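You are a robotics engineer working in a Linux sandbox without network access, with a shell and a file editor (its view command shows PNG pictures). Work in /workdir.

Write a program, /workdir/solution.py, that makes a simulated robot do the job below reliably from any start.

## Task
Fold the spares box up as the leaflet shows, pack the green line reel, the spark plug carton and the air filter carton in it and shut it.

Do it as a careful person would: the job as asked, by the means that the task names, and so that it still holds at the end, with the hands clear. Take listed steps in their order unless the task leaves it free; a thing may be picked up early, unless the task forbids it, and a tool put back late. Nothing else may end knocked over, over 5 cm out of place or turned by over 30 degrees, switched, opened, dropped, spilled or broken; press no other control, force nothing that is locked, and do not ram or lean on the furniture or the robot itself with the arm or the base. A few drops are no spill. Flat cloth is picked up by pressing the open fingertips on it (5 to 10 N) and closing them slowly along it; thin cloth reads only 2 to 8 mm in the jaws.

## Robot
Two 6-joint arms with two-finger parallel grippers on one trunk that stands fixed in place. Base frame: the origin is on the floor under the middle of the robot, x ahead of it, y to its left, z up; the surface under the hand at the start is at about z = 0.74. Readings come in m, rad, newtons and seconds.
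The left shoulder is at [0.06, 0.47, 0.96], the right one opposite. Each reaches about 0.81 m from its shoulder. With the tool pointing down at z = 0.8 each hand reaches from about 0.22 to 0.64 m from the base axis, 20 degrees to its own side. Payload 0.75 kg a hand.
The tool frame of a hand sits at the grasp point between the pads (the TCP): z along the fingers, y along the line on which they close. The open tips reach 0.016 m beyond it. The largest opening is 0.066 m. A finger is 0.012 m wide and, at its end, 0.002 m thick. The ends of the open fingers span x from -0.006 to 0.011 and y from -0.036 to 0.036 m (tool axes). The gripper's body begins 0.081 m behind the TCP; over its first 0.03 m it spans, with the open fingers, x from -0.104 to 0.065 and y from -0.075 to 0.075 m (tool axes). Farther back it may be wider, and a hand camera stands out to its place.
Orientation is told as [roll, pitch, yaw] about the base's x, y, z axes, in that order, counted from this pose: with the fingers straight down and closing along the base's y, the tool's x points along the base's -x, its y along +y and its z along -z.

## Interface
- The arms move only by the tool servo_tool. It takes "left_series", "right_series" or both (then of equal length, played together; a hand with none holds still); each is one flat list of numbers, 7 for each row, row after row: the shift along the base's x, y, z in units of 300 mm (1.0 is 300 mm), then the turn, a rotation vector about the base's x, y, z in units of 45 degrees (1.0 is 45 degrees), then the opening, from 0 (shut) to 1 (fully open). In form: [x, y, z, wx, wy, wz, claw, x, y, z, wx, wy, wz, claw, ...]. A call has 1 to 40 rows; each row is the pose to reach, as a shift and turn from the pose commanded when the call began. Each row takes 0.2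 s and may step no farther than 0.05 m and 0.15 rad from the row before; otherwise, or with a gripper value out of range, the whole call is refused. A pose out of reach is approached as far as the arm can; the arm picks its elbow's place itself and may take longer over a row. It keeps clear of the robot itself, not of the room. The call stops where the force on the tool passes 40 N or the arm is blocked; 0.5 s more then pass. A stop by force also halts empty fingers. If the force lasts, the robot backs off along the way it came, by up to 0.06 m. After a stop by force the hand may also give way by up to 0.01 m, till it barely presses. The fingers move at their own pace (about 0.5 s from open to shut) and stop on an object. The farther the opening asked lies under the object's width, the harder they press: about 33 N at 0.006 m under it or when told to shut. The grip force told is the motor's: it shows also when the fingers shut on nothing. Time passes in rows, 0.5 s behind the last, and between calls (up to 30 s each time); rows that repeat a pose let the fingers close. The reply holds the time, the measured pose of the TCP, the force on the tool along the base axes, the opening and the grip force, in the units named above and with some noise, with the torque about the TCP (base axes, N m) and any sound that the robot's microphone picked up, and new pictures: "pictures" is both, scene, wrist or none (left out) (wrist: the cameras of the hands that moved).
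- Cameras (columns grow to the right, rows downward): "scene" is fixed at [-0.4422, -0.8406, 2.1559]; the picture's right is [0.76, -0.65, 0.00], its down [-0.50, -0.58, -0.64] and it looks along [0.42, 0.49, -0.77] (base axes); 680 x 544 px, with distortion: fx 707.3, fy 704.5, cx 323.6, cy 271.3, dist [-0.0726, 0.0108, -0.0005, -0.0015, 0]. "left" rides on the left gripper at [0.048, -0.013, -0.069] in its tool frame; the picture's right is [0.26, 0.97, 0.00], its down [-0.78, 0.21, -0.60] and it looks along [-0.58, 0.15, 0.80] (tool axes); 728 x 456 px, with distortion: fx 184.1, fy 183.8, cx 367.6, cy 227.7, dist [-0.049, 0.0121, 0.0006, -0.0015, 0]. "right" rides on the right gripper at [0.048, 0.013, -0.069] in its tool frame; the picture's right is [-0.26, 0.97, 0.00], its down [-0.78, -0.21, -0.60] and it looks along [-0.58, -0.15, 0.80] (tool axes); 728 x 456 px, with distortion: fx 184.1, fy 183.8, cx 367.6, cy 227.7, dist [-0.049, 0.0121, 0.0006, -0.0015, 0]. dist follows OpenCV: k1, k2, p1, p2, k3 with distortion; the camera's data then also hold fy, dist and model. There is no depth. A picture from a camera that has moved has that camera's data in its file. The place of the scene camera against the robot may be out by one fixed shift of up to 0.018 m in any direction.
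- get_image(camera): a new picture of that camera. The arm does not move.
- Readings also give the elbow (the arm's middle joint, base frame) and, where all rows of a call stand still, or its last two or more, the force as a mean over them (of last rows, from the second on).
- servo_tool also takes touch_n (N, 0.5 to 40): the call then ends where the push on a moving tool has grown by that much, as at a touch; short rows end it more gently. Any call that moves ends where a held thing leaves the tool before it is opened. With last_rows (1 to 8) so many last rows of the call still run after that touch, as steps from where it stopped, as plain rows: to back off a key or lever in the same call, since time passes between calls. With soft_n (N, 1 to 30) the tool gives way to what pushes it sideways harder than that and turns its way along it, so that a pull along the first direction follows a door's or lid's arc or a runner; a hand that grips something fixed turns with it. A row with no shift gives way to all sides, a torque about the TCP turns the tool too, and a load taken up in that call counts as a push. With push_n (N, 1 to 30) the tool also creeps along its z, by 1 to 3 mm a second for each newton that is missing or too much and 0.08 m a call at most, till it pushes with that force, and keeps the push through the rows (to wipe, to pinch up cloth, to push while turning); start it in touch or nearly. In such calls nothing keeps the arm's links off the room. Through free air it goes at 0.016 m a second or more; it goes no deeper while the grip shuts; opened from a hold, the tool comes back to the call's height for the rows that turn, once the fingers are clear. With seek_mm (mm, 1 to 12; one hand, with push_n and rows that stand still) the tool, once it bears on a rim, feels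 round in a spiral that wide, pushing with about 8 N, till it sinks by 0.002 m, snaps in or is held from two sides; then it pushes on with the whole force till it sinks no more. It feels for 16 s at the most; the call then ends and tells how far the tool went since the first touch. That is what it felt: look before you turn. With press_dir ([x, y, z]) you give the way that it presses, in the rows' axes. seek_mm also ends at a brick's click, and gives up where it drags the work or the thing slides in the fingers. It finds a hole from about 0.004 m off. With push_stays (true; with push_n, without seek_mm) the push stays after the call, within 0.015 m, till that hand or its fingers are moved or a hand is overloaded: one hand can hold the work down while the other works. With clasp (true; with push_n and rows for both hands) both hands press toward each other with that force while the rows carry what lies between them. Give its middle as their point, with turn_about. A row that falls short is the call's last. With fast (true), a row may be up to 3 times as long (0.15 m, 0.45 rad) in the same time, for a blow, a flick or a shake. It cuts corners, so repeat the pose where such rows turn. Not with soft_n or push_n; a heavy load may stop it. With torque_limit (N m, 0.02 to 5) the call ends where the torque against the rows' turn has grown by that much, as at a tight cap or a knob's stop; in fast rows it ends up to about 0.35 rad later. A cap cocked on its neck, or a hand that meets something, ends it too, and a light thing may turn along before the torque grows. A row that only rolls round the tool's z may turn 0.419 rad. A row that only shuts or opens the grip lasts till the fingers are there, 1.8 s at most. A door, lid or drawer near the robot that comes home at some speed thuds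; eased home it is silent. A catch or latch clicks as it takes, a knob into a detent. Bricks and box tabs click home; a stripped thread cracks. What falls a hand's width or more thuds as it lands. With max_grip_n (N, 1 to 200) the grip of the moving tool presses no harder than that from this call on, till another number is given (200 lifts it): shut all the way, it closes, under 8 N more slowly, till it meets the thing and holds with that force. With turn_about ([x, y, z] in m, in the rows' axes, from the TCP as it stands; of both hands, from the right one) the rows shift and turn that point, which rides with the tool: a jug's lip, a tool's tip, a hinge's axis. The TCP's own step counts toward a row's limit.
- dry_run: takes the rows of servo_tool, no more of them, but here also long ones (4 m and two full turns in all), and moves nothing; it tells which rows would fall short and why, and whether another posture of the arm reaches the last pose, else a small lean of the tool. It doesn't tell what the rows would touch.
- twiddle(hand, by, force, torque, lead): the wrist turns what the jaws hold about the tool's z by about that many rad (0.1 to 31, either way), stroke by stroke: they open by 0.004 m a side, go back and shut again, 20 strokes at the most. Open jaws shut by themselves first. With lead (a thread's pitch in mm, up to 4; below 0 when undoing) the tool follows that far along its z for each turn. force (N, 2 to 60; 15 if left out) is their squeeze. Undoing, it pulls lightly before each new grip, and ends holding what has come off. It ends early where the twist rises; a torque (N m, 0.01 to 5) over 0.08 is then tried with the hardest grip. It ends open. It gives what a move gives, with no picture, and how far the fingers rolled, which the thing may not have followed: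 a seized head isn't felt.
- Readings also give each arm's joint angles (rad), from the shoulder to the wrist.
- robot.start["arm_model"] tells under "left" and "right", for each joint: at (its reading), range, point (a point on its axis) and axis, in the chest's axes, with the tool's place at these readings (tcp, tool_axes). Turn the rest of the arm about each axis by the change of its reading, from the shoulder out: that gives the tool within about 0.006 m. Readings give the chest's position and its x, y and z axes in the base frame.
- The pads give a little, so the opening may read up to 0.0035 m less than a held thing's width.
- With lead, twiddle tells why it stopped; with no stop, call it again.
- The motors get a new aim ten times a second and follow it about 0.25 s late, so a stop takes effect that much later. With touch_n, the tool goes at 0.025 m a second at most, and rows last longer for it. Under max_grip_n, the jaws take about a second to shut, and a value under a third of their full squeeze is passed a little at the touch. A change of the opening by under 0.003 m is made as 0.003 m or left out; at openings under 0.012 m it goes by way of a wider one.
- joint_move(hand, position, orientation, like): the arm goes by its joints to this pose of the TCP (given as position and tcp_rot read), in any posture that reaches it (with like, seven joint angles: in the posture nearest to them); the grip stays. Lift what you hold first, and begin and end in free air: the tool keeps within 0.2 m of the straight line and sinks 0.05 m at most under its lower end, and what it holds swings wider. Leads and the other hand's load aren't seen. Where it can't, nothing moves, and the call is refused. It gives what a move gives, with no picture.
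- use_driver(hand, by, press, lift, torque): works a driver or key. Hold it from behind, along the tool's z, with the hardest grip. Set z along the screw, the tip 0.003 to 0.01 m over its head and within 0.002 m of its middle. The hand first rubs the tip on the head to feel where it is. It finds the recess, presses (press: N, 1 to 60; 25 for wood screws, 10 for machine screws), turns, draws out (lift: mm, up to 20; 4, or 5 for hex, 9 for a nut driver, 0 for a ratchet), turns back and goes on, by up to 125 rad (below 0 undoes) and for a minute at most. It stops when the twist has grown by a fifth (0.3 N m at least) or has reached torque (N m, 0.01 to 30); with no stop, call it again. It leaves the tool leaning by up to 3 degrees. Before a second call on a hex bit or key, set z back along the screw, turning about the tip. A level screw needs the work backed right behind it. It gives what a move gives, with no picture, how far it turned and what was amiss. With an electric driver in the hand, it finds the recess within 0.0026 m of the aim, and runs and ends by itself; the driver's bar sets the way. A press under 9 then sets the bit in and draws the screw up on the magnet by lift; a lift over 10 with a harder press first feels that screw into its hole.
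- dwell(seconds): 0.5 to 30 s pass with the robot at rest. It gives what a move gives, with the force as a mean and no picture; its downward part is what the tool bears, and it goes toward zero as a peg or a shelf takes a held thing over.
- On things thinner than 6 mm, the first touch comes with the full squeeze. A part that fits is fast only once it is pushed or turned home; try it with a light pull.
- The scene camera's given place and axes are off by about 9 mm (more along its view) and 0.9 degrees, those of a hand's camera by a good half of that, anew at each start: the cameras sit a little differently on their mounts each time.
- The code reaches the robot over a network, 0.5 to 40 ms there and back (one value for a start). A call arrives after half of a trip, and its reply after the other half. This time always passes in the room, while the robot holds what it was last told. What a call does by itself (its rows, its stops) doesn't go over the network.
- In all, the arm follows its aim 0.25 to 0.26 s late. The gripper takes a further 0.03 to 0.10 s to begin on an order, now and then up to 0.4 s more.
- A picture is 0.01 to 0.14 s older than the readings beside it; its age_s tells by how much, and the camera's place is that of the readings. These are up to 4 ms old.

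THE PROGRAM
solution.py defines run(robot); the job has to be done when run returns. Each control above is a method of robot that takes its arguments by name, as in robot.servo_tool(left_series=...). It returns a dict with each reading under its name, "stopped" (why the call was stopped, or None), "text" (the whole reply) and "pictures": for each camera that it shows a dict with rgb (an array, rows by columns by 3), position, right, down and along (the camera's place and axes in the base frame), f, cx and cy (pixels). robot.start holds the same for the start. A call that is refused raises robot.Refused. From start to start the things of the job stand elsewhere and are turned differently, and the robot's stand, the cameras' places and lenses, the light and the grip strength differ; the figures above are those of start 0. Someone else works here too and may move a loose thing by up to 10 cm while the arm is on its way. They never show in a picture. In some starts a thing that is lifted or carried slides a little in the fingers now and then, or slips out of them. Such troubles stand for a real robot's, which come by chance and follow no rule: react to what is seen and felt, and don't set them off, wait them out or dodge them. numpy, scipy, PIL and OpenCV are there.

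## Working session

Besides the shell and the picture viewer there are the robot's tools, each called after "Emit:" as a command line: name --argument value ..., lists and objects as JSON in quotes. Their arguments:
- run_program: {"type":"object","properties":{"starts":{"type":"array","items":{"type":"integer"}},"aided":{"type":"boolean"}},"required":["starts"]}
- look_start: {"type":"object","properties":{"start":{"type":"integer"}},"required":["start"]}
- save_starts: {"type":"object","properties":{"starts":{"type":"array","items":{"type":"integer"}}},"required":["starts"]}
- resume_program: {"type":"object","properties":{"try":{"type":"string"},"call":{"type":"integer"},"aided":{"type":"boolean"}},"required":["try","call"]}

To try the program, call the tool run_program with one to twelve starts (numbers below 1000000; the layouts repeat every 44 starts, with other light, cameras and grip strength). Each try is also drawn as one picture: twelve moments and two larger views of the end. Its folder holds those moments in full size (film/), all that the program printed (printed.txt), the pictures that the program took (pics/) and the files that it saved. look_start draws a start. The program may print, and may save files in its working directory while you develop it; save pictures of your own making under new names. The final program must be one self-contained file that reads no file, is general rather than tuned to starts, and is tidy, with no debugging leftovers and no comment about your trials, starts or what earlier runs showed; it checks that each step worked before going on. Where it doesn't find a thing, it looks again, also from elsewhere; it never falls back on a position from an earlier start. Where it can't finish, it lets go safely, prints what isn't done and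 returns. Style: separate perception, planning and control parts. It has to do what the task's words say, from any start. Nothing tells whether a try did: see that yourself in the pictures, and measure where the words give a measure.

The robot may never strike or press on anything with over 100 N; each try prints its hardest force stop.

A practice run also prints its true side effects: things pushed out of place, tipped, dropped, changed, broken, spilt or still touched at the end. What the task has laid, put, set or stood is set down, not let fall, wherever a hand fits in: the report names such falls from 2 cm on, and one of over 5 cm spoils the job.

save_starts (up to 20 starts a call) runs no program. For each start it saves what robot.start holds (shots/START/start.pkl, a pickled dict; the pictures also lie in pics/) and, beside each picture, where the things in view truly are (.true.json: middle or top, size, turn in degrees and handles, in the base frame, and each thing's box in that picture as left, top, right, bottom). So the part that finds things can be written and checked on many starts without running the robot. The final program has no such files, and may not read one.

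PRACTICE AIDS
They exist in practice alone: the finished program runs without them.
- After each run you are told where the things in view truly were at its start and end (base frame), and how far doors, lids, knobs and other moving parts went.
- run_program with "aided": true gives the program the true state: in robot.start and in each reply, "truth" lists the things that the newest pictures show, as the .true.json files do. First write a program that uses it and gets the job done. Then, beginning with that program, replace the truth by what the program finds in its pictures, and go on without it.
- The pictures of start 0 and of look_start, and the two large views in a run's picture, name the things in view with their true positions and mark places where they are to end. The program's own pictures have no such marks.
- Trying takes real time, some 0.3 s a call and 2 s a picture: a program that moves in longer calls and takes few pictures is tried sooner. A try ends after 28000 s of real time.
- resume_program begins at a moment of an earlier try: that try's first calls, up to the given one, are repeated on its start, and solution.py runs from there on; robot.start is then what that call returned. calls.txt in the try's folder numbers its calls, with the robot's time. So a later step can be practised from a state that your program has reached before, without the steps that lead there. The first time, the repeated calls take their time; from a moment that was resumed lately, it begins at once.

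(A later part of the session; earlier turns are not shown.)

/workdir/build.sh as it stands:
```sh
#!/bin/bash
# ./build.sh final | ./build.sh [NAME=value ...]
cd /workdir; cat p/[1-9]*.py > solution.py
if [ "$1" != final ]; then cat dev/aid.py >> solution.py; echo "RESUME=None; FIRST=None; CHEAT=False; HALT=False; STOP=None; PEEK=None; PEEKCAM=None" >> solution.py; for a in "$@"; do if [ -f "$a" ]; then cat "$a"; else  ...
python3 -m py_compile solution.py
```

```bash
cd /workdir && awk 'length>120' p/*.py; ./build.sh final; python3 -m pyflakes solution.py 2>&1 | head; cat p/1_models.py
```

```text
python3.13: No module named pyflakes
"""Folds the spares box, packs the three spares in it and shuts it.

The box frame has u across the box, v towards its front wall and z up. Figures that describe the box are in
mm and degrees, frames and everything in the robot's base frame in m and rad.
"""
import re
from collections import namedtuple
from functools import partial
from itertools import islice, product, takewhile

import cv2
import numpy as np
from scipy.optimize import least_squares
from scipy.spatial.transform import Rotation

# ======================================================================================================
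# Models: geometry, the blank, the spares and the arms
# ======================================================================================================

MM = 1e-3
UP = np.array([0., 0., 1.])
TABLE = 0.74
HANDS = ('left', 'right')
OWN_SIDE = {'left': 1, 'right': -1}
OTHER = {'left': 'right', 'right': 'left'}


class Trouble(Exception):
    """A step did not go as planned."""


class Slipped(Trouble):
    """A move ended because something left the fingers."""


def vec(*values):
    return np.array(values, float)


def unit(v):
    return v / np.linalg.norm(v)


def sin(degrees):
    return np.sin(np.radians(degrees))


def cos(degrees):
    return np.cos(np.radians(degrees))


def rot(rotation_vector):
    return cv2.Rodrigues(np.asarray(rotation_vector, float))[0]


def rotvec(matrix):
    return Rotation.from_matrix(matrix).as_rotvec()


def frame(rotation=np.eye(3), origin=(0, 0, 0)):
    out = np.eye(4)
    out[:3, :3], out[:3, 3] = rotation, origin
    return out


def level_frame(x, y, yaw, z):
    return frame(rot(UP * yaw), (x, y, z))


def apply(transform, points):
    return np.asarray(points, float) @ transform[:3, :3].T + transform[:3, 3]


def inverse(transform):
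    return frame(transform[:3, :3].T, -transform[:3, :3].T @ transform[:3, 3])


def turn_about(point, rotation_vector):
    rotation = rot(rotation_vector)
    return frame(rotation, point - rotation @ point)


def mix(a, b, share):
    return a + (b - a) * share


def between(a, b, share):
    turn = rotvec(b[:3, :3] @ a[:3, :3].T)
    return frame(rot(turn * share) @ a[:3, :3], mix(a[:3, 3], b[:3, 3], share))


def gap(a, b):
    """Distance and angle between two frames."""
    return np.linalg.norm(b[:3, 3] - a[:3, 3]), np.linalg.norm(rotvec(b[:3, :3] @ a[:3, :3].T))


def placed(places, points):
    """Where level points come to lie at each of many places (x, y, yaw): places by points by 2."""
    c, s = np.cos(places[:, 2:]), np.sin(places[:, 2:])
    u, v = points[:, 0], points[:, 1]
    return np.stack([places[:, :1] + c * u - s * v, places[:, 1:2] + s * u + c * v], -1)


def grid(*axes):
    return np.stack(np.meshgrid(*axes, indexing='ij'), -1).reshape(-1, len(axes))


CARD = 2.7
FACE = CARD / 2
Panel = namedtuple('Panel', 'parent crease away outline')


def blank_panels():
    """The flat blank; each panel hangs on its parent by a crease through a point, and extends away from it."""
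    def whole(half):
        return half + [(-u, v) for u, v in reversed(half)]

    panels = {
        'base': Panel(None, None, None, whole([(81.5, -71.6), (81.5, 71.6)])),
        'front': Panel('base', (0, 71.6), (0, 1), whole([(83, 71.6), (83, 115.5), (79, 115.5), (79, 116.5)])),
        'top': Panel('front', (0, 116.5), (0, 1), whole([(79, 116.5), (79, 123.5)])),
        'inner': Panel('top', (0, 123.5), (0, 1), whole(
            [(79, 123.5), (76.5, 165), (62, 165), (60.5, 168), (30.5, 168), (29, 165)])),
        'back': Panel('base', (0, -71.6), (0, -1), whole([(83, -116.5), (83, -71.6)])),
        'lid': Panel('back', (0, -116.5), (0, -1), whole([(79, -249.5), (79, -243), (77, -243), (77, -116.5)])),
        'flap': Panel('lid', (0, -249.5), (0, -1), whole([(61.5, -286.3), (73, -249.5)])),
    }
    for word, s in (('far', 1), ('near', -1)):
        for name, parent, crease, away, outline in (
                ('side', 'base', (81.5, 0), (1, 0), [(81.5, -68.3), (127, -68.3), (127, 68.3), (81.5, 68.3)]),
                ('front ear', word + ' side', (0, 68.3), (0, 1),
                 [(85, 68.3), (126, 68.3), (126, 106), (116, 126.3), (85, 126.3)]),
                ('back ear', word + ' side', (0, -68.3), (0, -1),
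                 [(85, -120.3), (116, -120.3), (126, -100), (126, -68.3), (85, -68.3)]),
                ('wing', 'lid', (77, 0), (1, 0),
                 [(77, -243), (115, -228), (115, -162), (107.5, -147), (98.5, -135), (88, -126), (77, -122)])):
            panels[f'{word} {name}'] = Panel(parent, (s * crease[0], crease[1]), (s * away[0], away[1]),
                                             [(s * u, v) for u, v in outline][::s])
    return panels


PANELS = blank_panels()
CREASES = list(PANELS)[1:]


def panel_frames(angles):
    """For each panel, the frame that takes its flat coordinates into the box frame at these crease angles."""
    frames = {'base': np.eye(4)}
    for name in CREASES:
        parent, crease, away, _ = PANELS[name]
        axis = vec(away[1], -away[0], 0) * np.radians(angles.get(name, 0))
        frames[name] = frames[parent] @ turn_about(vec(*crease, 0) * MM, axis)
    return frames


def panel_point(name, angles, u, v, height=0):
    return apply(panel_frames(angles)[name], vec(u, v, height) * MM) / MM


def hangs_on(name, creases):
    return name is not None and (name in creases or hangs_on(PANELS[name].parent, creases))


def outline_samples(spacing=4.):
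    """Points along every panel's outline (flat), the outline's direction there and the panel's index."""
    points, along, owner = [], [], []
    for index, panel in enumerate(PANELS.values()):
        corners = np.array(panel.outline, float)
        for a, b in zip(corners, np.roll(corners, -1, 0)):
            count = int(np.linalg.norm(b - a) / spacing)
            points += [[*(a + (b - a) * (k + .5) / count), 0] for k in range(count)]
            along += [[*unit(b - a), 0]] * count
            owner += [index] * count
    return np.array(points) * MM, np.array(along), np.array(owner)


OUTLINE, OUTLINE_ALONG, OUTLINE_OWNER = outline_samples()


def folded(angles, points=OUTLINE, owner=OUTLINE_OWNER):
    """Flat points of the given panels, in the box frame at these crease angles."""
    frames = np.array(list(panel_frames(angles).values()))[owner]
    return np.einsum('nij,nj->ni', frames[:, :3, :3], points) + frames[:, :3, 3]


REEL, PLUG, FILTER = 'green line reel', 'spark plug carton', 'air filter carton'
SIZES = {REEL: (48, 48, 18), PLUG: (66, 19, 19), FILTER: (50, 38, 17)}


def spare_hull(name):
    """Points round a spare's lower and upper rim, about the middle of its underside."""
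    length, width, height = np.array(SIZES[name]) * MM
    if name == REEL:
        rim = np.c_[cos(np.arange(0, 360, 10)), sin(np.arange(0, 360, 10))]
    else:
        rim = grid(np.linspace(-1, 1, 15), np.linspace(-1, 1, 9))
        rim = rim[np.abs(rim).max(1) == 1]
    return np.array([(*point, z) for z in (0, height) for point in rim * (length / 2, width / 2)])


TOOL_DOWN = np.diag([-1., 1., -1.])
TIP = vec(4.2, 0, 16) * MM
FULL_OPENING = 66


class Kinematics:
    """One arm's six turning joints, from the model that the robot tells."""

    USED = [0, 1, 3, 4, 5, 6]
    STIFFNESS = vec(90, 330, 230, 50, 120, 10)

    def __init__(self, start, hand):
        model = start['arm_model'][hand]
        chest = frame(np.array(start['chest axes'], float).T, start['chest position'])
        self.home = np.array(model['at'], float)[self.USED]
        self.limits = np.array(model['range'], float)[self.USED]
        self.points = apply(chest, np.array(model['point'], float)[self.USED])
        self.axes = np.array([chest[:3, :3] @ unit(np.array(model['axis'][i], float)) for i in self.USED])
        u, _, vt = np.linalg.svd(np.array(model['tool_axes'], float).T)
        self.tool = chest @ frame(u @ vt, model['tcp'])
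        self.roll_sense = np.sign(self.axes[5] @ self.tool[:3, 2])
        self.shoulder = vec(*self.points[0, :2], self.points[1, 2])

    def chain(self, q):
        """The tool's pose, and each joint's point and axis."""
        place, points, axes = np.eye(4), [], []
        for point, axis, change in zip(self.points, self.axes, q - self.home):
            points.append(apply(place, point))
            axes.append(place[:3, :3] @ axis)
            place = place @ turn_about(point, axis * change)
        return place @ self.tool, np.array(points), np.array(axes)

    def forward(self, q):
        return self.chain(q)[0]

    def jacobian(self, q, point=(0, 0, 0)):
        pose, points, axes = self.chain(q)
        return pose, np.r_[np.cross(axes, apply(pose, point) - points).T, axes.T]

    def solve(self, target, q):
        """Joint angles near q for the pose, and the distance by which they miss it."""
        for _ in range(40):
            pose, jacobian = self.jacobian(q)
            error = np.r_[target[:3, 3] - pose[:3, 3], rotvec(target[:3, :3] @ pose[:3, :3].T)]
            if np.abs(error).max() < 1e-5:
                break
            step = np.linalg.solve(jacobian.T @ jacobian + 1e-5 * np.eye(6), jacobian.T @ error)
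            q = np.clip(q + step / max(1., np.abs(step).max() / 0.4), *self.limits.T)
        return q, np.linalg.norm(error[:3]) + 0.1 * np.linalg.norm(error[3:])

    def posture(self, target, q):
        """Like solve, for a pose that may be turned far about the fingers' axis."""
        across = target[:3, :3].T @ self.forward(q)[:3, :3]
        roll = np.arctan2(across[1, 0] - across[0, 1], across[0, 0] + across[1, 1]) - self.roll_sense * q[5]
        q = self.solve(target @ frame(rot(UP * roll)), np.r_[q[:5], 0])[0]
        q[5] = (q[5] - self.roll_sense * roll + np.pi) % (2 * np.pi) - np.pi
        return self.solve(target, np.clip(q, *self.limits.T))

    def wind_up(self, q, force):
        """How far the soft joints must be aimed beyond q for the fingertips to push with this force."""
        return self.jacobian(q, TIP)[1][:3].T @ force / self.STIFFNESS

    def push(self, q, aim):
        """The force with which the fingertips push when the joints stay short of their aim."""
        return np.linalg.lstsq(np.array([self.wind_up(q, axis) for axis in np.eye(3)]).T, aim - q, rcond=None)[0]


FINGER_SPHERES = 10


def hand_spheres(pose, width):
    """The hand's bulk as rows of x, y, z and radius, the fingers first."""
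    spheres = [(x, s * (width / 2 + y), z, r) for x, y, z, r in
               ((4, 1, 13, 3), (4, 4, 0, 7), (2, 8, -20, 12), (0, 13, -42, 17), (0, 14, -65, 18)) for s in (1, -1)]
    spheres += [(x, s * y, -95, r) for x, y, r in ((0, 60, 20), (15, 32, 18), (-15, 32, 18)) for s in (1, -1)]
    spheres += [(18, 0, -95, 18), (-18, 0, -95, 18), (55, 0, -78, 18), (-45, 0, -125, 15), (-80, 0, -122, 30),
                (0, 0, -130, 32), (0, 0, -170, 30), (0, 0, -207, 32)]
    spheres = np.array(spheres) * MM
    return np.c_[apply(pose, spheres[:, :3]), spheres[:, 3]]


def arm_spheres(kinematics, q, width):
    pose, points, _ = kinematics.chain(q)
    forearm = points[4] + np.linspace(0.12, 1, 7)[:, None] * (points[2] - points[4])
    return np.r_[hand_spheres(pose, width), np.c_[forearm, np.full(7, 0.028)]]


def as_spheres(points):
    return np.c_[points, np.zeros(len(points))]


def clearance(a, b):
    return (np.linalg.norm(a[:, None, :3] - b[:, :3], axis=2) - a[:, None, 3] - b[:, 3]).min()
```

```bash
cd /workdir && cat p/5_job.py
```

```text
# ======================================================================================================
# Control: the job
# ======================================================================================================

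class Job:
    """Folds, packs and shuts; each step is checked by sight and is tried again if it fell short."""

    TRIES = 4

    def __init__(self, robot):
        self.rig, self.room, self.spares, self.line = Rig(robot), None, {}, None
        self.folds = {Side: self.bend, Bend: self.bend, Ear: self.swing_ear, FrontWall: self.roll_front,
                      BackWall: self.raise_back}

    @property
    def angles(self):
        return self.rig.belief.angles

    def tasks(self):
        """What is to be done, in order: a name, and an action that takes the number of earlier tries."""
        return [('finding the box and the spares', self.survey),
                ('making room for the box', self.clear_table),
                *((f'folding the {step.name}', partial(self.fold, FOLDS[k:])) for k, step in enumerate(FOLDS)),
                *((f'packing the {name}', partial(self.pack, name)) for name in SLOTS),
                ('shutting the box', self.shut)]

    def carry_out(self, tasks):
        for k, (_, action) in enumerate(tasks):
            for tries in range(self.TRIES):
                try:
                    action(tries)
                    break
                except (Trouble, ValueError, cv2.error) as trouble:
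                    reason = trouble
                    self.withdraw()
            else:
                print(f'Not done ({reason}):', ', '.join(name for name, _ in tasks[k:]))
                return

    def withdraw(self):
        """Lets go and takes both hands clear, the one that does not hold the box down first."""
        rig = self.rig
        for hand in sorted(HANDS, key=lambda hand: hand == rig.holder) * 2:
            arm = rig.arms[hand]
            try:
                if hand != rig.holder and rig.is_low(hand):
                    rig.lift(hand, width=min(arm.width + 14, FULL_OPENING))
                rig.rest(hand)
            except Trouble:
                continue
        rig.belief.unsettle()

    # Looking about

    def survey(self, tries):
        rig, views = self.rig, {hand: [] for hand in HANDS}
        for far in (0, 1):
            for hand in sorted(HANDS, key=lambda hand: -OWN_SIDE[hand] * rig.arms[hand].pose[1, 3]):
                arm, target = rig.arms[hand], raised(survey_way(hand, far), 20 * tries)
                if arm.astray:
                    rig.jump(hand, arm.kinematics.posture(target.pose, arm.q)[0])
                rig.move({hand: [target]}, rig.WORLD, free=True)
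            for hand in HANDS:
                views[hand].append(rig.picture(hand))
        if min(rig.cameras[hand].calibrate(views[hand]) for hand in HANDS) < 0.82 - 0.1 * tries:
            raise Trouble('the fingers are not to be made out')
        views = views['right'] + views['left']
        anywhere = grid(np.arange(0.26, 0.58, 0.015), np.arange(-0.375, 0.38, 0.015),
                        np.radians(np.arange(-180, 180, 7.5)))
        belief, support = locate_box(Belief(), views, anywhere)
        if support < 250:
            raise Trouble('the box is not to be seen')
        if np.cos(belief.place[2]) < -0.1:
            self.take_mirror_image()
            return self.survey(tries)
        rig.table = TableMap(belief, views)
        rig.belief, self.room = belief, Room(rig.table, {hand: arm.kinematics for hand, arm in rig.arms.items()})
        self.spares = {}
        self.spot_spares(views)
        for name in set(SLOTS) - set(self.spares):
            self.seek(name)
        rig.table.discount(self.spares)
        self.line = self.room.front_line(FOLDS, self.angles, belief.place) + 0.07

    def take_mirror_image(self):
        """The folds are laid out for a front wall that faces left; otherwise the hands swap their parts."""
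        self.rig = Rig(Mirror(self.rig.robot))
        self.rig.dwell(0.5)

    def spot_spares(self, views, names=SLOTS):
        """Notes the spares that these pictures show whole, and returns their names."""
        seen = []
        for name in names:
            sightings = [see_spare(self.rig.belief, view, name, self.rig.table) for view in views]
            place, misfit = min(filter(None, sightings), key=lambda sighting: sighting[1], default=(None, 1))
            if misfit < 3.5 * MM:
                self.spares[name] = place
                seen.append(name)
        return seen

    def seek(self, name):
        """Looks for a spare from one place after another."""
        rig = self.rig
        for hand, target in seeking_ways(self.spares[name][:2, 3] if name in self.spares else vec(0.4, 0.15)):
            if rig.arms[OTHER[hand]].pose[1, 3] * OWN_SIDE[hand] > -0.1:
                rig.rest(OTHER[hand])
            rig.move({hand: [target]}, rig.WORLD, free=True)
            if self.spot_spares([rig.picture(hand)], [name]):
                return
        raise Trouble(f'the {name} is not to be seen')

    # Moving things

    def carry(self, name, plan, height):
        """Takes a spare where plan(carrier) says, lifted by a height; returns whether there was a way to."""
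        for _ in range(4):
            carry = plan(Carrier(self.room, self.rig.belief, self.spares, name))
            if carry is None:
                return False
            if self.close_in(carry):
                self.pick_up(carry)
                try:
                    self.put_down(carry, height)
                except Trouble:
                    self.put_back(carry, height)
                    raise
                return True
        raise Trouble(f'the {name} keeps moving')

    def close_in(self, carry):
        """Comes down over a spare with a look at it from two heights; returns whether it is still in its place."""
        rig, (hand, name, grip, *_) = self.rig, carry
        if self.spares[name][1, 3] * OWN_SIDE[hand] < 0 and not is_packed(rig.belief.box, name, self.spares[name]):
            rig.move({OTHER[hand]: [aside_way(OTHER[hand])]}, rig.WORLD, free=True)
        else:
            rig.rest(OTHER[hand])
        for hover in (85, 30):
            before = self.spares[name]
            rig.move({hand: [raised(grip, hover, FULL_OPENING)]}, before, free=True)
            seen = self.spot_spares([rig.picture(hand)], [name])
            if not seen and hover == 85:
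                self.seek(name)
                rig.move({hand: [raised(grip, hover, FULL_OPENING)]}, before, free=True)
            self.spares[name] = nearest_alike(name, self.spares[name], before)
            shift, turn = gap(before, self.spares[name])
            if shift > 0.012 or turn > 0.15:
                rig.move({hand: [raised(grip, 85, FULL_OPENING)]}, before, free=True)
                return False
        return True

    def is_held(self, carry):
        return abs(self.rig.arms[carry.hand].width - carry.size) < 6

    def pick_up(self, carry):
        rig, (hand, name, grip, *_) = self.rig, carry
        rig.settle(hand, raised(grip, 22), self.spares[name])
        rig.move({hand: [grip]}, self.spares[name], step=8)
        rig.set_fingers(hand, 0, 6, max_grip_n=7)
        if not self.is_held(carry):
            raise Trouble(f'the {name} is not between the fingers')

    def put_down(self, carry, height):
        rig, (hand, name, grip, size, target) = self.rig, carry
        end, width = in_frame(target, grip._replace(width=0)), min(size + 10, FULL_OPENING)
        start = rig.here(hand)
        start = raised(start, height + (end.pose[2, 3] - start.pose[2, 3]) / MM)
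        over, low = raised(end, height), raised(end, 35)
        rig.move({hand: [start, over, over, low]}, rig.WORLD, step=20, free=True)
        if not self.is_held(carry):
            raise Trouble(f'the {name} slipped out')
        rig.settle(hand, low, rig.WORLD)
        rig.move({hand: [raised(end, 12)]}, rig.WORLD, step=12)
        rig.move({hand: [raised(end, -2)]}, rig.WORLD, step=4)
        self.spares[name] = target
        rig.set_fingers(hand, width, max_grip_n=200)
        rig.move({hand: [raised(end, 25, width), raised(end, 85, width)]}, rig.WORLD, step=15)

    def put_back(self, carry, height):
        """If the spare is still in the fingers after a carry went wrong, sets it down where it was taken."""
        self.rig.dwell(0.5)
        if self.is_held(carry):
            self.rig.lift(carry.hand, 0)
            self.put_down(carry._replace(target=self.spares[carry.name]), height)

    def park(self, name, line):
        """Takes a spare to the left of a line; if the left hand cannot get at it, the right one brings it nearer."""
        plans = (lambda carrier: carrier.beyond(line)), Carrier.within_reach
        if not any(self.carry(name, plan, 35) for plan in plans):
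            raise Trouble(f'there is no way to move the {name}')

    def in_the_way(self, leeway):
        return [name for name, place in self.spares.items() if place[1, 3] < self.line - leeway]

    def clear_table(self, tries):
        """Moves the spares that lie where the box has to go, the nearest to the left shoulder first."""
        rig = self.rig
        for _ in range(8):
            rig.rest(*HANDS)
            self.spot_spares(rig.look(*HANDS))
            names, shoulder = self.in_the_way(0.012), rig.arms['left'].kinematics.shoulder
            if not names:
                return
            nearest = min(names, key=lambda name: np.linalg.norm(self.spares[name][:3, 3] - shoulder))
            self.park(nearest, self.line + 0.015)
        raise Trouble('the spares stay in the way')

    def drag(self, place):
        """Slides the box to a place with one fingertip of each hand, stretch by stretch."""
        rig, spots = self.rig, drag_spots(self.angles)
        goal = level_frame(*place, rig.belief.box[2, 3])
        ends = rig.belief.box, goal
        stances = {hand: self.room.drag_stance(hand, np.array([apply(end, spot * MM) for end in ends]))
                   for hand, spot in spots.items()}

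        def on_spot(hand):
            return way(apply(rig.belief.box, spots[hand] * MM) / MM, stances[hand])

        def tips():
            return {hand: apply(rig.tool(hand), TIP) for hand in HANDS}

        for hand in HANDS:
            rig.arrive(hand, in_frame(inverse(rig.belief.box), raised(on_spot(hand), 75, 40)))
        rig.land({hand: on_spot(hand) for hand in HANDS}, rig.WORLD)
        box, pressure = rig.belief.box, -UP * 12
        ways = {hand: [way(tip / MM, stances[hand], force=pressure)] for hand, tip in tips().items()}
        rig.move(ways, rig.WORLD, step=5)
        spots = {hand: apply(inverse(box), tip) for hand, tip in tips().items()}
        travel = max(np.linalg.norm(apply(goal, spot) - apply(box, spot)) for spot in spots.values())
        for k, share in enumerate([*sweep(0, 1, 0.035 / travel), 1, 1]):
            ways, shorts = {}, []
            for hand, tip in tips().items():
                arm, short = rig.arms[hand], (apply(between(box, goal, share), spots[hand]) - tip) * (1, 1, 0)
                pull = arm.kinematics.push(arm.q, arm.aim) * (1, 1, 0) if k else 4 * unit(short)
                ways[hand] = [way((tip + short) / MM, stances[hand], force=np.clip(pull, -9, 9) + pressure)]
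                shorts.append(np.linalg.norm(short))
            if max(shorts) > 0.004:
                rig.move(ways, rig.WORLD, step=10)
        rig.let_go(*HANDS)
        rig.belief.expect_place(place)
        rig.rest(*HANDS)
        rig.look(*HANDS)

    # Folding

    def fold(self, steps, tries):
        rig, step = self.rig, steps[0]
        if tries:
            rig.rest(*HANDS, focus=step.focus)
            rig.look(*HANDS, outcomes=step.outcomes())
            if step.done(self.angles):
                return
        if self.in_the_way(0.04):
            self.clear_table(tries)
        for _ in range(3):
            place = self.room.place_for(steps, self.angles, rig.belief.place, self.spares)
            if place is None:
                break
            self.drag(place)
        holder, target = step.hold
        rig.arrive(holder, raised(target, max(80 - apply(target.pose, TIP)[2] / MM, 50)))
        rig.press(holder, target)
        rig.belief.unsettle()
        self.folds[type(step)](step, tries)
        rig.rest(step.hand, holder, focus=step.focus)
        self.check(step)

    def check(self, step):
        self.rig.belief.unsettle()
        self.spot_spares(self.rig.look(*HANDS, outcomes=step.outcomes(), credit=300))
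        if not step.done(self.angles):
            raise Trouble(f'the {step.name} sprang back')

    def flick(self, step):
        """Lifts the panel's edge until a finger gets under it, harder each time."""
        rig, hand = self.rig, step.hand
        rig.arrive(hand, step.hover())
        for push in (15, 17, 19, 21, None):
            distance, height = edge = step.edge(self.angles)
            if height > step.ENOUGH:
                return
            if push is None:
                raise Trouble('an edge will not lift')
            rig.settle(hand, step.at(distance + 5, height + 8))
            for depth in (0.5, 4.5):
                if rig.arms[hand].load < 11:
                    rig.move({hand: [step.at(distance + 4, -depth)]}, step=4)
            floor = max(rig.tip(hand, step.finger)[2], -4)
            rig.move({hand: step.preload(distance, floor, push)}, step=8, hold=step.counter(push))
            touch = vec(step.place_of(rig.tip(hand, step.finger))[0], floor)
            if touch[0] > distance - 15:
                rig.move({hand: step.lifting(edge, touch, push)}, step=8)
            rig.move({hand: step.leaving()}, step=15, hold=step.counter(0))
            rig.belief.unsettle()
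            rig.arrive(hand, step.overlook(), step.lifted_outcomes())

    def bend(self, step, tries):
        rig, peak = self.rig, min(step.peak + step.farther * tries, 176)
        self.flick(step)
        distance, height = step.edge(self.angles)
        rig.settle(step.hand, step.at(distance + 7, height + 8))
        rig.move({step.hand: step.sweep_over(self.angles, peak)}, step=8, hold=step.counter(5))
        rig.dwell(5)
        rig.move({step.hand: step.let_go(peak)})

    def swing_ear(self, step, tries):
        rig, hand, peak = self.rig, step.hand, min(step.peak + 5 * tries, 174)
        rig.arrive(hand, raised(step.at(self.angles[step.side], max(self.angles[step.crease], 8), step.OPENING), 55))
        side, angle, free = self.angles[step.side], max(self.angles[step.crease], 8), step.result[step.crease]
        rig.settle(hand, step.at(side, angle, step.OPENING))
        if not 0.8 < rig.set_fingers(hand, 0) < 7:
            raise Trouble('an ear is not between the fingers')
        side = np.clip(side, 84, 89)
        rig.move({hand: [step.at(side, a) for a in sweep(angle, peak, 7)]}, turn=0.135)
        rig.dwell(4)
        easing, loose = [step.at(side, a) for a in sweep(peak, free, 7)], step.at(side, free, 25)
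        rig.move({hand: easing + [loose] * 3 + [raised(loose, 55)]}, turn=0.135)

    def crease_front(self, step):
        rig = self.rig
        if step.edge(self.angles)[1] < 16:
            self.flick(step)
        rig.arrive('left', step.reaching(self.angles)[0])
        _, beside, under, grip = step.reaching(self.angles)
        rig.settle('left', beside)
        rig.move({'left': [under, under, grip]}, step=7)
        if not 0.8 < rig.set_fingers('left', 0) < 7:
            raise Trouble('the inner wall is not between the fingers')
        rig.move({'left': step.creasing()}, step=8, turn=0.13)
        rig.dwell(2)
        if rig.arms['left'].width < 0.8:
            raise Trouble('the inner wall slipped out')
        rig.move({'left': step.releasing()}, step=15)
        rig.belief.expect_angles(step.bent(*step.CREASED), 2)
        rig.belief.unsettle()

    def roll_front(self, step, tries):
        rig = self.rig
        if not step.is_creased(self.angles):
            self.crease_front(step)
        rig.arrive('left', step.entry(self.angles)[0])
        rig.settle('left', step.entry(self.angles)[1])
        rig.move({'left': step.rise(self.angles) + step.roll()}, step=7, loose=True)
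        rig.arms['left'].opening = 0
        rig.move({'left': step.pinch()}, turn=0.05, loose=True)
        if not 6.5 < rig.set_fingers('left', 0, 2, max_grip_n=10) < 12:
            raise Trouble('the front wall is not pinched double')
        rig.belief.expect_angles(step.bent(90, 60, 119))
        rig.let_go('right', height=90)
        self.latch_front(step)

    def latch_front(self, step):
        """The right hand presses on the ridge until the tabs click, and on after the left one has let go."""
        rig = self.rig
        rig.arrive('right', step.on_ridge(85, width=50))
        rig.settle('right', step.on_ridge(57))
        press = self.press_ridge(step, 6, 33, rig.clicks)
        rig.set_fingers('left', 24, max_grip_n=200)
        self.press_ridge(step, press, 29)
        rig.move({'right': [step.on_ridge(47), step.on_ridge(90)]}, step=15)
        rig.rest('right')
        rig.lift('left')

    def press_ridge(self, step, press, load, clicks=np.inf):
        """Presses ever harder until the hand bears the load, or more than so many clicks have been heard."""
        rig = self.rig
        while press < 58 and rig.arms['right'].load < load and rig.tip('right')[2] > 38 and rig.clicks <= clicks:
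            press += 4
            rig.move({'right': [step.on_ridge(47, press)] * 2}, step=6)
        return press

    def raise_back(self, step, tries):
        rig = self.rig
        if self.angles['lid'] < 18:
            rig.arrive('right', step.on_flap(self.angles, self.angles['lid'], 40, 70))
            angles = self.angles
            rig.settle('right', step.on_flap(angles, angles['lid'], 22))
            if not 0.8 < rig.set_fingers('right', 0) < 7:
                raise Trouble('the flap is not between the fingers')
            rig.move({'right': step.lift(angles)}, step=15)
            rig.dwell(3)
            rig.move({'right': step.lower(angles)}, step=20)
            rig.belief.expect_angles({'back': 1, 'lid': 23})
        rig.move({'right': step.round_lid(self.angles)}, free=True)
        rig.move({'right': step.creep_under(self.angles)}, step=10)
        rig.move({'right': step.lever()}, step=6)
        rig.dwell(4)
        rig.move({'right': step.let_go() + step.round_lid(step.result)[::-1]}, step=20)

    # Packing and shutting

    def pack(self, name, tries):
        """Puts a spare in its place in the box, and sees that the earlier ones are still there. If it has fallen
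        in or lies close to a wall it is taken again; after two tries it is enough that it lies within the walls."""
        rig, lenient = self.rig, tries > 1
        leeways = {**dict.fromkeys(takewhile(lambda other: other != name, SLOTS), 10), name: 10 if lenient else 0}
        outcomes, set_down = BackWall().outcomes() if tries else (), lenient
        for _ in range(4):
            rig.rest(*HANDS)
            if name not in self.spot_spares(rig.look(*HANDS, outcomes=outcomes)):
                self.seek(name)
            outside = [other for other, leeway in leeways.items()
                       if not is_packed(rig.belief.box, other, self.spares[other], leeway)]
            if set_down and not outside:
                return
            wanted = (outside or [name])[0]
            set_down = self.carry(wanted, Carrier.in_box, 62)
            if not set_down:
                self.park(wanted, rig.belief.place[1] + 0.15)
        raise Trouble(f'the {wanted} is not in the box')

    def shut(self, tries):
        rig, step = self.rig, Shut()
        rig.look(*HANDS, outcomes=step.outcomes())
        if step.done(self.angles):
            return
        rig.arrive('left', step.guide(110, 70, 45, 40))
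        rig.settle('left', step.guide(82, 40, 52, 16))
        rig.move({'left': [step.guide(72.5, 40, 52, 16)]}, step=4)
        rig.move({'right': [step.approach(self.angles, 70)]}, free=True)
        rig.settle('right', step.approach(self.angles, 8))
        rig.move({'right': step.swing(self.angles)}, step=5)
        rig.move({'left': [step.guide(72.5, 40, 30, 17)]}, turn=0.08, loose=True)
        for press in (1, 6, 11, 15, 19, 22, 24, 26):
            lid = step.lid_under(rig.tip('right'))
            if lid > 81:
                break
            rig.move({'left': [step.yielding(lid, press)], 'right': [step.pressing(min(lid + 7, 88), press)] * 3},
                     step=3, turn=0.05, loose=True)
        if step.lid_under(rig.tip('right')) < 75:
            rig.let_go('right')
            raise Trouble('the flap does not go in')
        rig.move({'left': [step.guide(82, 46, 40, 17), step.guide(95, 60, 40, 17)], 'right': [step.pressing(91, 11)]},
                 step=6, loose=True)
        if step.lid_under(rig.tip('right')) < 85:
            rig.let_go('right')
            raise Trouble('the flap rests on the front wall')
        rig.move({'left': [step.guide(80, 75, 30), step.on_top(70)]})
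        rig.move({'left': [step.on_top(48, 12)] * 3}, step=5)
        rig.move({'right': [step.pressing(91, 0), raised(step.pressing(91, 0), 60)]}, step=15)
        rig.move({'left': [step.on_top(48), step.on_top(100)]}, step=10)
        rig.rest(*HANDS)
        rig.dwell(5)
        self.check(step)


def run(robot):
    job = Job(robot)
    job.carry_out(job.tasks())
```

```bash
cd /workdir && cat p/4_control.py
```

```text
# ======================================================================================================
# Control: the arms
# ======================================================================================================

Row = namedtuple('Row', 'aim width posture')


class Arm:
    """Keeps track of one arm, and turns wanted postures into commands that make up for friction and sag."""

    SLACK = vec(5, 10.5, 8, 3.3, 2.6, 6.3) * 1e-3
    SAG, SAG_RANGE = vec(0, -15, -8, 1, 0, 0) * 1e-3, vec(8, 16, 16, 10, 10, 10) * 1e-3

    def __init__(self, hand, start):
        self.hand, self.kinematics = hand, Kinematics(start, hand)
        self.read(start)
        self.command, self.aim, self.opening = self.pose, self.q, min(self.width, FULL_OPENING)
        self.heading, self.sag = np.zeros(6), self.SAG
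        self.astray = True

    def read(self, reply):
        turn = Rotation.from_euler('xyz', reply[self.hand + '_tcp_rot']).as_matrix()
        self.pose = frame(turn @ TOOL_DOWN, reply[self.hand + '_position'])
        self.q = self.kinematics.solve(self.pose, np.array(reply[self.hand + '_joint angles'])[Kinematics.USED])[0]
        self.width, self.load = reply[self.hand + '_width'] / MM, reply[self.hand + '_contact_force'][2]

    def path(self, targets, joint_error, step, turn):
        """The rows that lead through ways given in the base frame. A push takes the aim beyond the posture."""
        kinematics, rows = self.kinematics, []
        q, pose, width, wound = self.aim, kinematics.forward(self.aim), self.opening, self.aim - self.q
        for target in targets:
            goal, miss = kinematics.posture(target.pose, q + joint_error)
            if miss > 0.006:
                raise Trouble(f'the {self.hand} hand cannot reach far enough')
            goal_wound = kinematics.wind_up(goal, target.force)
            goal = goal - joint_error + goal_wound
            goal_pose, start, change = kinematics.forward(goal), q, np.abs(goal - q)
            (distance, angle), by_joints = gap(pose, goal_pose), change[5] > 0.8
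            angle = max(angle, change[5] + by_joints * change[:5].max())
            count = int(np.ceil(max(1, distance / step, angle / turn)))
            for share in np.arange(1, count + 1) / count:
                blend, straight = mix(start, goal, share), between(pose, goal_pose, share)
                turned = kinematics.forward(blend) if by_joints else straight
                q = kinematics.solve(frame(turned[:3, :3], straight[:3, 3]), blend)[0]
                rows.append(Row(q, mix(width, target.width, share), q - mix(wound, goal_wound, share)))
            pose, width, wound = goal_pose, target.width, goal_wound
        return rows

    def still(self):
        return Row(self.aim, self.opening, self.q)

    def pushing(self, force):
        """Rows that leave a hand where it touches something, and bring its push to this force."""
        goal = self.q + self.kinematics.wind_up(self.q, force)
        return [Row(mix(self.aim, goal, share), self.opening, self.q) for share in sweep(0, 1, 0.2)]

    def series(self, rows):
        """The numbers for servo_tool; the arm is then taken to be at the last row."""
        numbers, origin = [], self.command
        for aim, width, _ in rows:
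            self.heading = np.clip(self.heading + (aim - self.aim) / 1.5e-3, -1, 1)
            self.aim, self.opening, self.command = aim, width, self.command_for(aim)
            numbers += [*(self.command[:3, 3] - origin[:3, 3]) / 0.3,
                        *rotvec(self.command[:3, :3] @ origin[:3, :3].T) / (np.pi / 4), width / FULL_OPENING]
        return [float(number) for number in numbers]

    def command_for(self, q):
        lowest, highest = self.kinematics.limits.T
        beyond = q + self.sag + self.SLACK * self.heading
        return self.kinematics.forward(np.clip(beyond, lowest + 0.015, highest - 0.015))

    def learn_sag(self, before):
        """After a move through free air, joints that slid, or stuck short of their aim, tell their sag."""
        error = self.q - self.aim
        telling = ((self.q - before) * self.heading > 1.5e-3) | (error * self.heading < 0)
        sag = self.sag - 0.5 * telling * (np.abs(self.heading) > 0.9) * np.clip(error, -0.02, 0.02)
        self.sag = np.clip(sag, self.SAG - self.SAG_RANGE, self.SAG + self.SAG_RANGE)


class Mirror:
    """The robot's mirror image: y is turned over, and left and right change places."""

    POINT, TURN = vec(1, -1, 1), vec(-1, 1, -1)

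    def __init__(self, robot):
        self.robot, self.Refused, start = robot, robot.Refused, robot.start
        self.start = {**self.reflect(start), 'chest position': start['chest position'] * self.POINT,
                      'chest axes': self.axes(start['chest axes']), 'arm_model': {}}
        for hand, model in start['arm_model'].items():
            self.start['arm_model'][OTHER[hand]] = {
                **model, 'point': model['point'] * self.POINT, 'axis': model['axis'] * self.TURN,
                'tcp': model['tcp'] * self.POINT, 'tool_axes': self.axes(model['tool_axes'])}

    def axes(self, axes):
        return axes * np.outer(self.POINT, self.POINT)

    def picture(self, picture):
        return {**picture, 'rgb': picture['rgb'][:, ::-1], 'cx': picture['rgb'].shape[1] - 1 - picture['cx'],
                'dist': picture['dist'] * vec(1, 1, 1, -1, 1), 'right': picture['right'] * self.TURN,
                **{name: picture[name] * self.POINT for name in ('position', 'down', 'along')}}

    def reflect(self, reply):
        factors = {'position': self.POINT, 'tcp_rot': self.TURN, 'contact_force': self.POINT,
                   'width': 1, 'joint angles': 1}
        readings = {f'{OTHER[hand]}_{name}': reply[f'{hand}_{name}'] * factor
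                    for hand in HANDS for name, factor in factors.items() if f'{hand}_{name}' in reply}
        pictures = {OTHER[hand]: self.picture(picture)
                    for hand, picture in reply.get('pictures', {}).items() if hand in HANDS}
        return {**reply, **readings, 'pictures': pictures}

    def servo_tool(self, left_series=(), right_series=(), **options):
        for name, series in (('right_series', left_series), ('left_series', right_series)):
            if series:
                options[name] = (np.reshape(series, (-1, 7)) * np.r_[self.POINT, self.TURN, 1]).ravel().tolist()
        return self.reflect(self.robot.servo_tool(**options))

    def joint_move(self, hand, position, orientation, like):
        return self.reflect(self.robot.joint_move(hand=OTHER[hand], position=(position * self.POINT).tolist(),
                                                  orientation=(orientation * self.TURN).tolist(), like=like))

    def get_image(self, camera):
        return self.reflect(self.robot.get_image(camera=OTHER[camera]))

    def dwell(self, seconds):
        return self.reflect(self.robot.dwell(seconds=seconds))


class Rig:
    """Both arms and their cameras. Ways are in the box frame unless another base is given."""

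    WORLD = np.eye(4)

    def __init__(self, robot):
        self.robot, self.belief, self.table, self.holder, self.clicks = robot, Belief(), None, None, 0
        self.arms = {hand: Arm(hand, robot.start) for hand in HANDS}
        self.cameras = {hand: Camera(hand, arm.kinematics, robot.start['pictures'][hand], arm.pose)
                        for hand, arm in self.arms.items()}

    def call(self, method, hands, **arguments):
        """Calls the robot. If it stops short, the hands' commanded poses are no longer known exactly."""
        try:
            reply = getattr(self.robot, method)(**arguments)
        except self.robot.Refused as refusal:
            problem = str(refusal)
        else:
            problem = reply['stopped'] or ('a pose is out of reach' if 'out of reach' in reply['text'] else None)
            self.clicks += str(reply.get('heard')).count('click')
            for arm in self.arms.values():
                arm.read(reply)
                if reply['stopped']:
                    arm.command, arm.astray = arm.pose, True
        if problem:
            for hand in hands:
                self.arms[hand].astray = True
            raise Slipped(problem) if 'left the tool' in problem else Trouble(problem)

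    def dwell(self, seconds):
        self.call('dwell', (), seconds=seconds)

    def picture(self, hand):
        return View(self.robot.get_image(camera=hand)['pictures'][hand], self.cameras[hand], self.arms[hand].q)

    def look(self, *hands, outcomes=(), credit=20):
        views = [self.picture(hand) for hand in hands]
        self.belief = track_box(self.belief, views, self.table, outcomes, credit)
        return views

    def tool(self, hand):
        arm = self.arms[hand]
        return arm.kinematics.forward(arm.q + self.belief.joint_error(hand))

    def tip(self, hand, finger=0):
        """A fingertip's place in the box frame."""
        point = TIP + vec(0, finger * self.arms[hand].width / 2, 0) * MM
        return apply(inverse(self.belief.box) @ self.tool(hand), point) / MM

    def move(self, ways, base=None, step=30, turn=0.11, free=False, loose=False, hold=None, **options):
        """Takes each hand through its ways, by so many mm and rad a row. Free says that it touches nothing, loose
        that the card may slip from between the fingers. Hold is a new force for the hand that holds the box."""
        base = self.belief.box if base is None else base
        paths = {hand: self.arms[hand].path([in_frame(base, target) for target in targets],
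                                            self.belief.joint_error(hand), step * MM, turn)
                 for hand, targets in ways.items()}
        if hold is not None:
            paths[self.holder] = self.arms[self.holder].pushing(base[:3, :3] @ hold)
        count = max(map(len, paths.values()))
        paths = {hand: rows + rows[-1:] * (count - len(rows)) for hand, rows in paths.items()}
        self.keep_apart(paths, count)
        first = 0
        while first < count:
            before = {hand: self.arms[hand].q for hand in paths}
            series = {hand + '_series': self.arms[hand].series(rows[first:first + 40]) for hand, rows in paths.items()}
            try:
                self.call('servo_tool', paths, pictures='none', **series, **options)
                first += 40
            except Slipped as stop:
                if not loose:
                    raise
                row = int(re.search(r'row (\d+)', str(stop))[1])
                paths = {hand: paths.get(hand, [arm.still()] * count) for hand, arm in self.arms.items()}
                paths = {hand: rows + rows[-1:] for hand, rows in paths.items()}
                first, count = first + row, count + 1
            for hand in paths if free else ():
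                self.arms[hand].learn_sag(before[hand])

    def keep_apart(self, paths, count):
        def bulk(hand, row):
            arm = self.arms[hand]
            _, width, posture = paths[hand][row] if hand in paths else arm.still()
            return arm_spheres(arm.kinematics, posture + self.belief.joint_error(hand), width)

        gaps = [clearance(bulk('left', row), bulk('right', row)) for row in range(count)]
        if min(gaps) < min(gaps[0], 0) - 0.003:
            raise Trouble('the hands would meet')

    def settle(self, hand, target, base=None):
        """Moves through free air, and makes up for what the hand falls short."""
        goal, arm = (self.belief.box if base is None else base) @ target.pose, self.arms[hand]
        self.move({hand: [target]}, base, free=True)
        for _ in range(2):
            distance, angle = gap(self.tool(hand), goal)
            if distance < 0.8 * MM and angle < 0.008:
                break
            arm.aim, arm.heading = arm.q, np.zeros(6)
            self.move({hand: [target]}, base, free=True)

    def set_fingers(self, hand, width, rows=3, **options):
        arm = self.arms[hand]
        arm.opening = width
        series = {hand + '_series': arm.series([arm.still()] * rows)}
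        self.call('servo_tool', [hand], pictures='none', **series, **options)
        return arm.width

    def jump(self, hand, q):
        """Goes to a posture by the joints, which also makes the commanded pose known."""
        arm = self.arms[hand]
        command, like = arm.command_for(q), np.zeros(7)
        like[Kinematics.USED] = q
        self.call('joint_move', [hand], hand=hand, position=command[:3, 3].tolist(), like=like.tolist(),
                  orientation=Rotation.from_matrix(command[:3, :3] @ TOOL_DOWN).as_euler('xyz').tolist())
        arm.command, arm.aim, arm.astray = command, q, False

    def land(self, ways, base=None):
        """Brings each hand down on what lies under its way, until it bears on it."""
        self.move({hand: [raised(target, 11)] for hand, target in ways.items()}, base, free=True)
        for height in (3, -1, -5):
            self.move({hand: [raised(target, height)] for hand, target in ways.items()}, base, step=5)
            ways = {hand: target for hand, target in ways.items() if self.arms[hand].load < 7}
            if not ways:
                break

    def press(self, hand, target):
        """Comes down on the card and holds it there until the hand is sent to rest."""
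        self.land({hand: target})
        self.holder = hand
        for share in (0.6, 1):
            self.move({}, hold=target.force * share)

    def here(self, hand):
        return Way(self.tool(hand), self.arms[hand].opening, np.zeros(3))

    def let_go(self, *hands, height=75):
        """Eases the hands' push and takes them straight up."""
        self.holder = None if self.holder in hands else self.holder
        self.move({hand: [raised(self.here(hand), z) for z in (2, 2, height)] for hand in hands}, self.WORLD, step=20)
        for hand in hands:
            if self.arms[hand].astray:
                self.jump(hand, self.arms[hand].q)

    def lift(self, hand, height=75, width=None):
        """Goes straight up from wherever the hand is commanded to be."""
        arm = self.arms[hand]
        arm.opening = arm.opening if width is None else width
        self.holder = None if hand == self.holder else self.holder
        rows = [(0, 0, z * MM / 0.3, 0, 0, 0, arm.opening / FULL_OPENING) for z in (0, 0, *sweep(0, height, 25))]
        self.call('servo_tool', [hand], pictures='none', **{hand + '_series': np.ravel(rows).tolist()})
        arm.heading = np.sign(np.linalg.solve(arm.kinematics.jacobian(arm.q)[1], vec(0, 0, 1, 0, 0, 0)))
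        self.jump(hand, arm.q)

    def is_low(self, hand):
        return apply(self.arms[hand].pose, TIP)[2] < TABLE + 0.1

    def rest(self, *hands, focus=0):
        for hand in hands:
            if self.arms[hand].astray:
                self.lift(hand, 75 if self.is_low(hand) else 0)
            if hand == self.holder:
                self.let_go(hand)
            self.move({hand: [rest_way(hand, self.belief.place, focus)]}, self.WORLD, free=True, max_grip_n=200)

    def arrive(self, hand, hover, outcomes=()):
        """Goes to a place over the box and looks at it from there."""
        for _ in range(2):
            box = self.belief.box
            self.move({hand: [hover]}, free=True)
            self.look(hand, outcomes=outcomes)
            shift = gap(box @ hover.pose, self.belief.box @ hover.pose)[0]
            if shift > 0.035:
                raise Trouble('the box has moved')
            if shift < 0.012:
                break
```

```bash
cd /workdir && rm -rf p_104 && cp -r p p_104 && ./build.sh final && cp solution.py x/final_104.py && python3 -c "import solution" && grep -c "truth\|open(" solution.py; tail -5 solution.py
```

```text
0


def run(robot):
    job = Job(robot)
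    job.carry_out(job.tasks())
```

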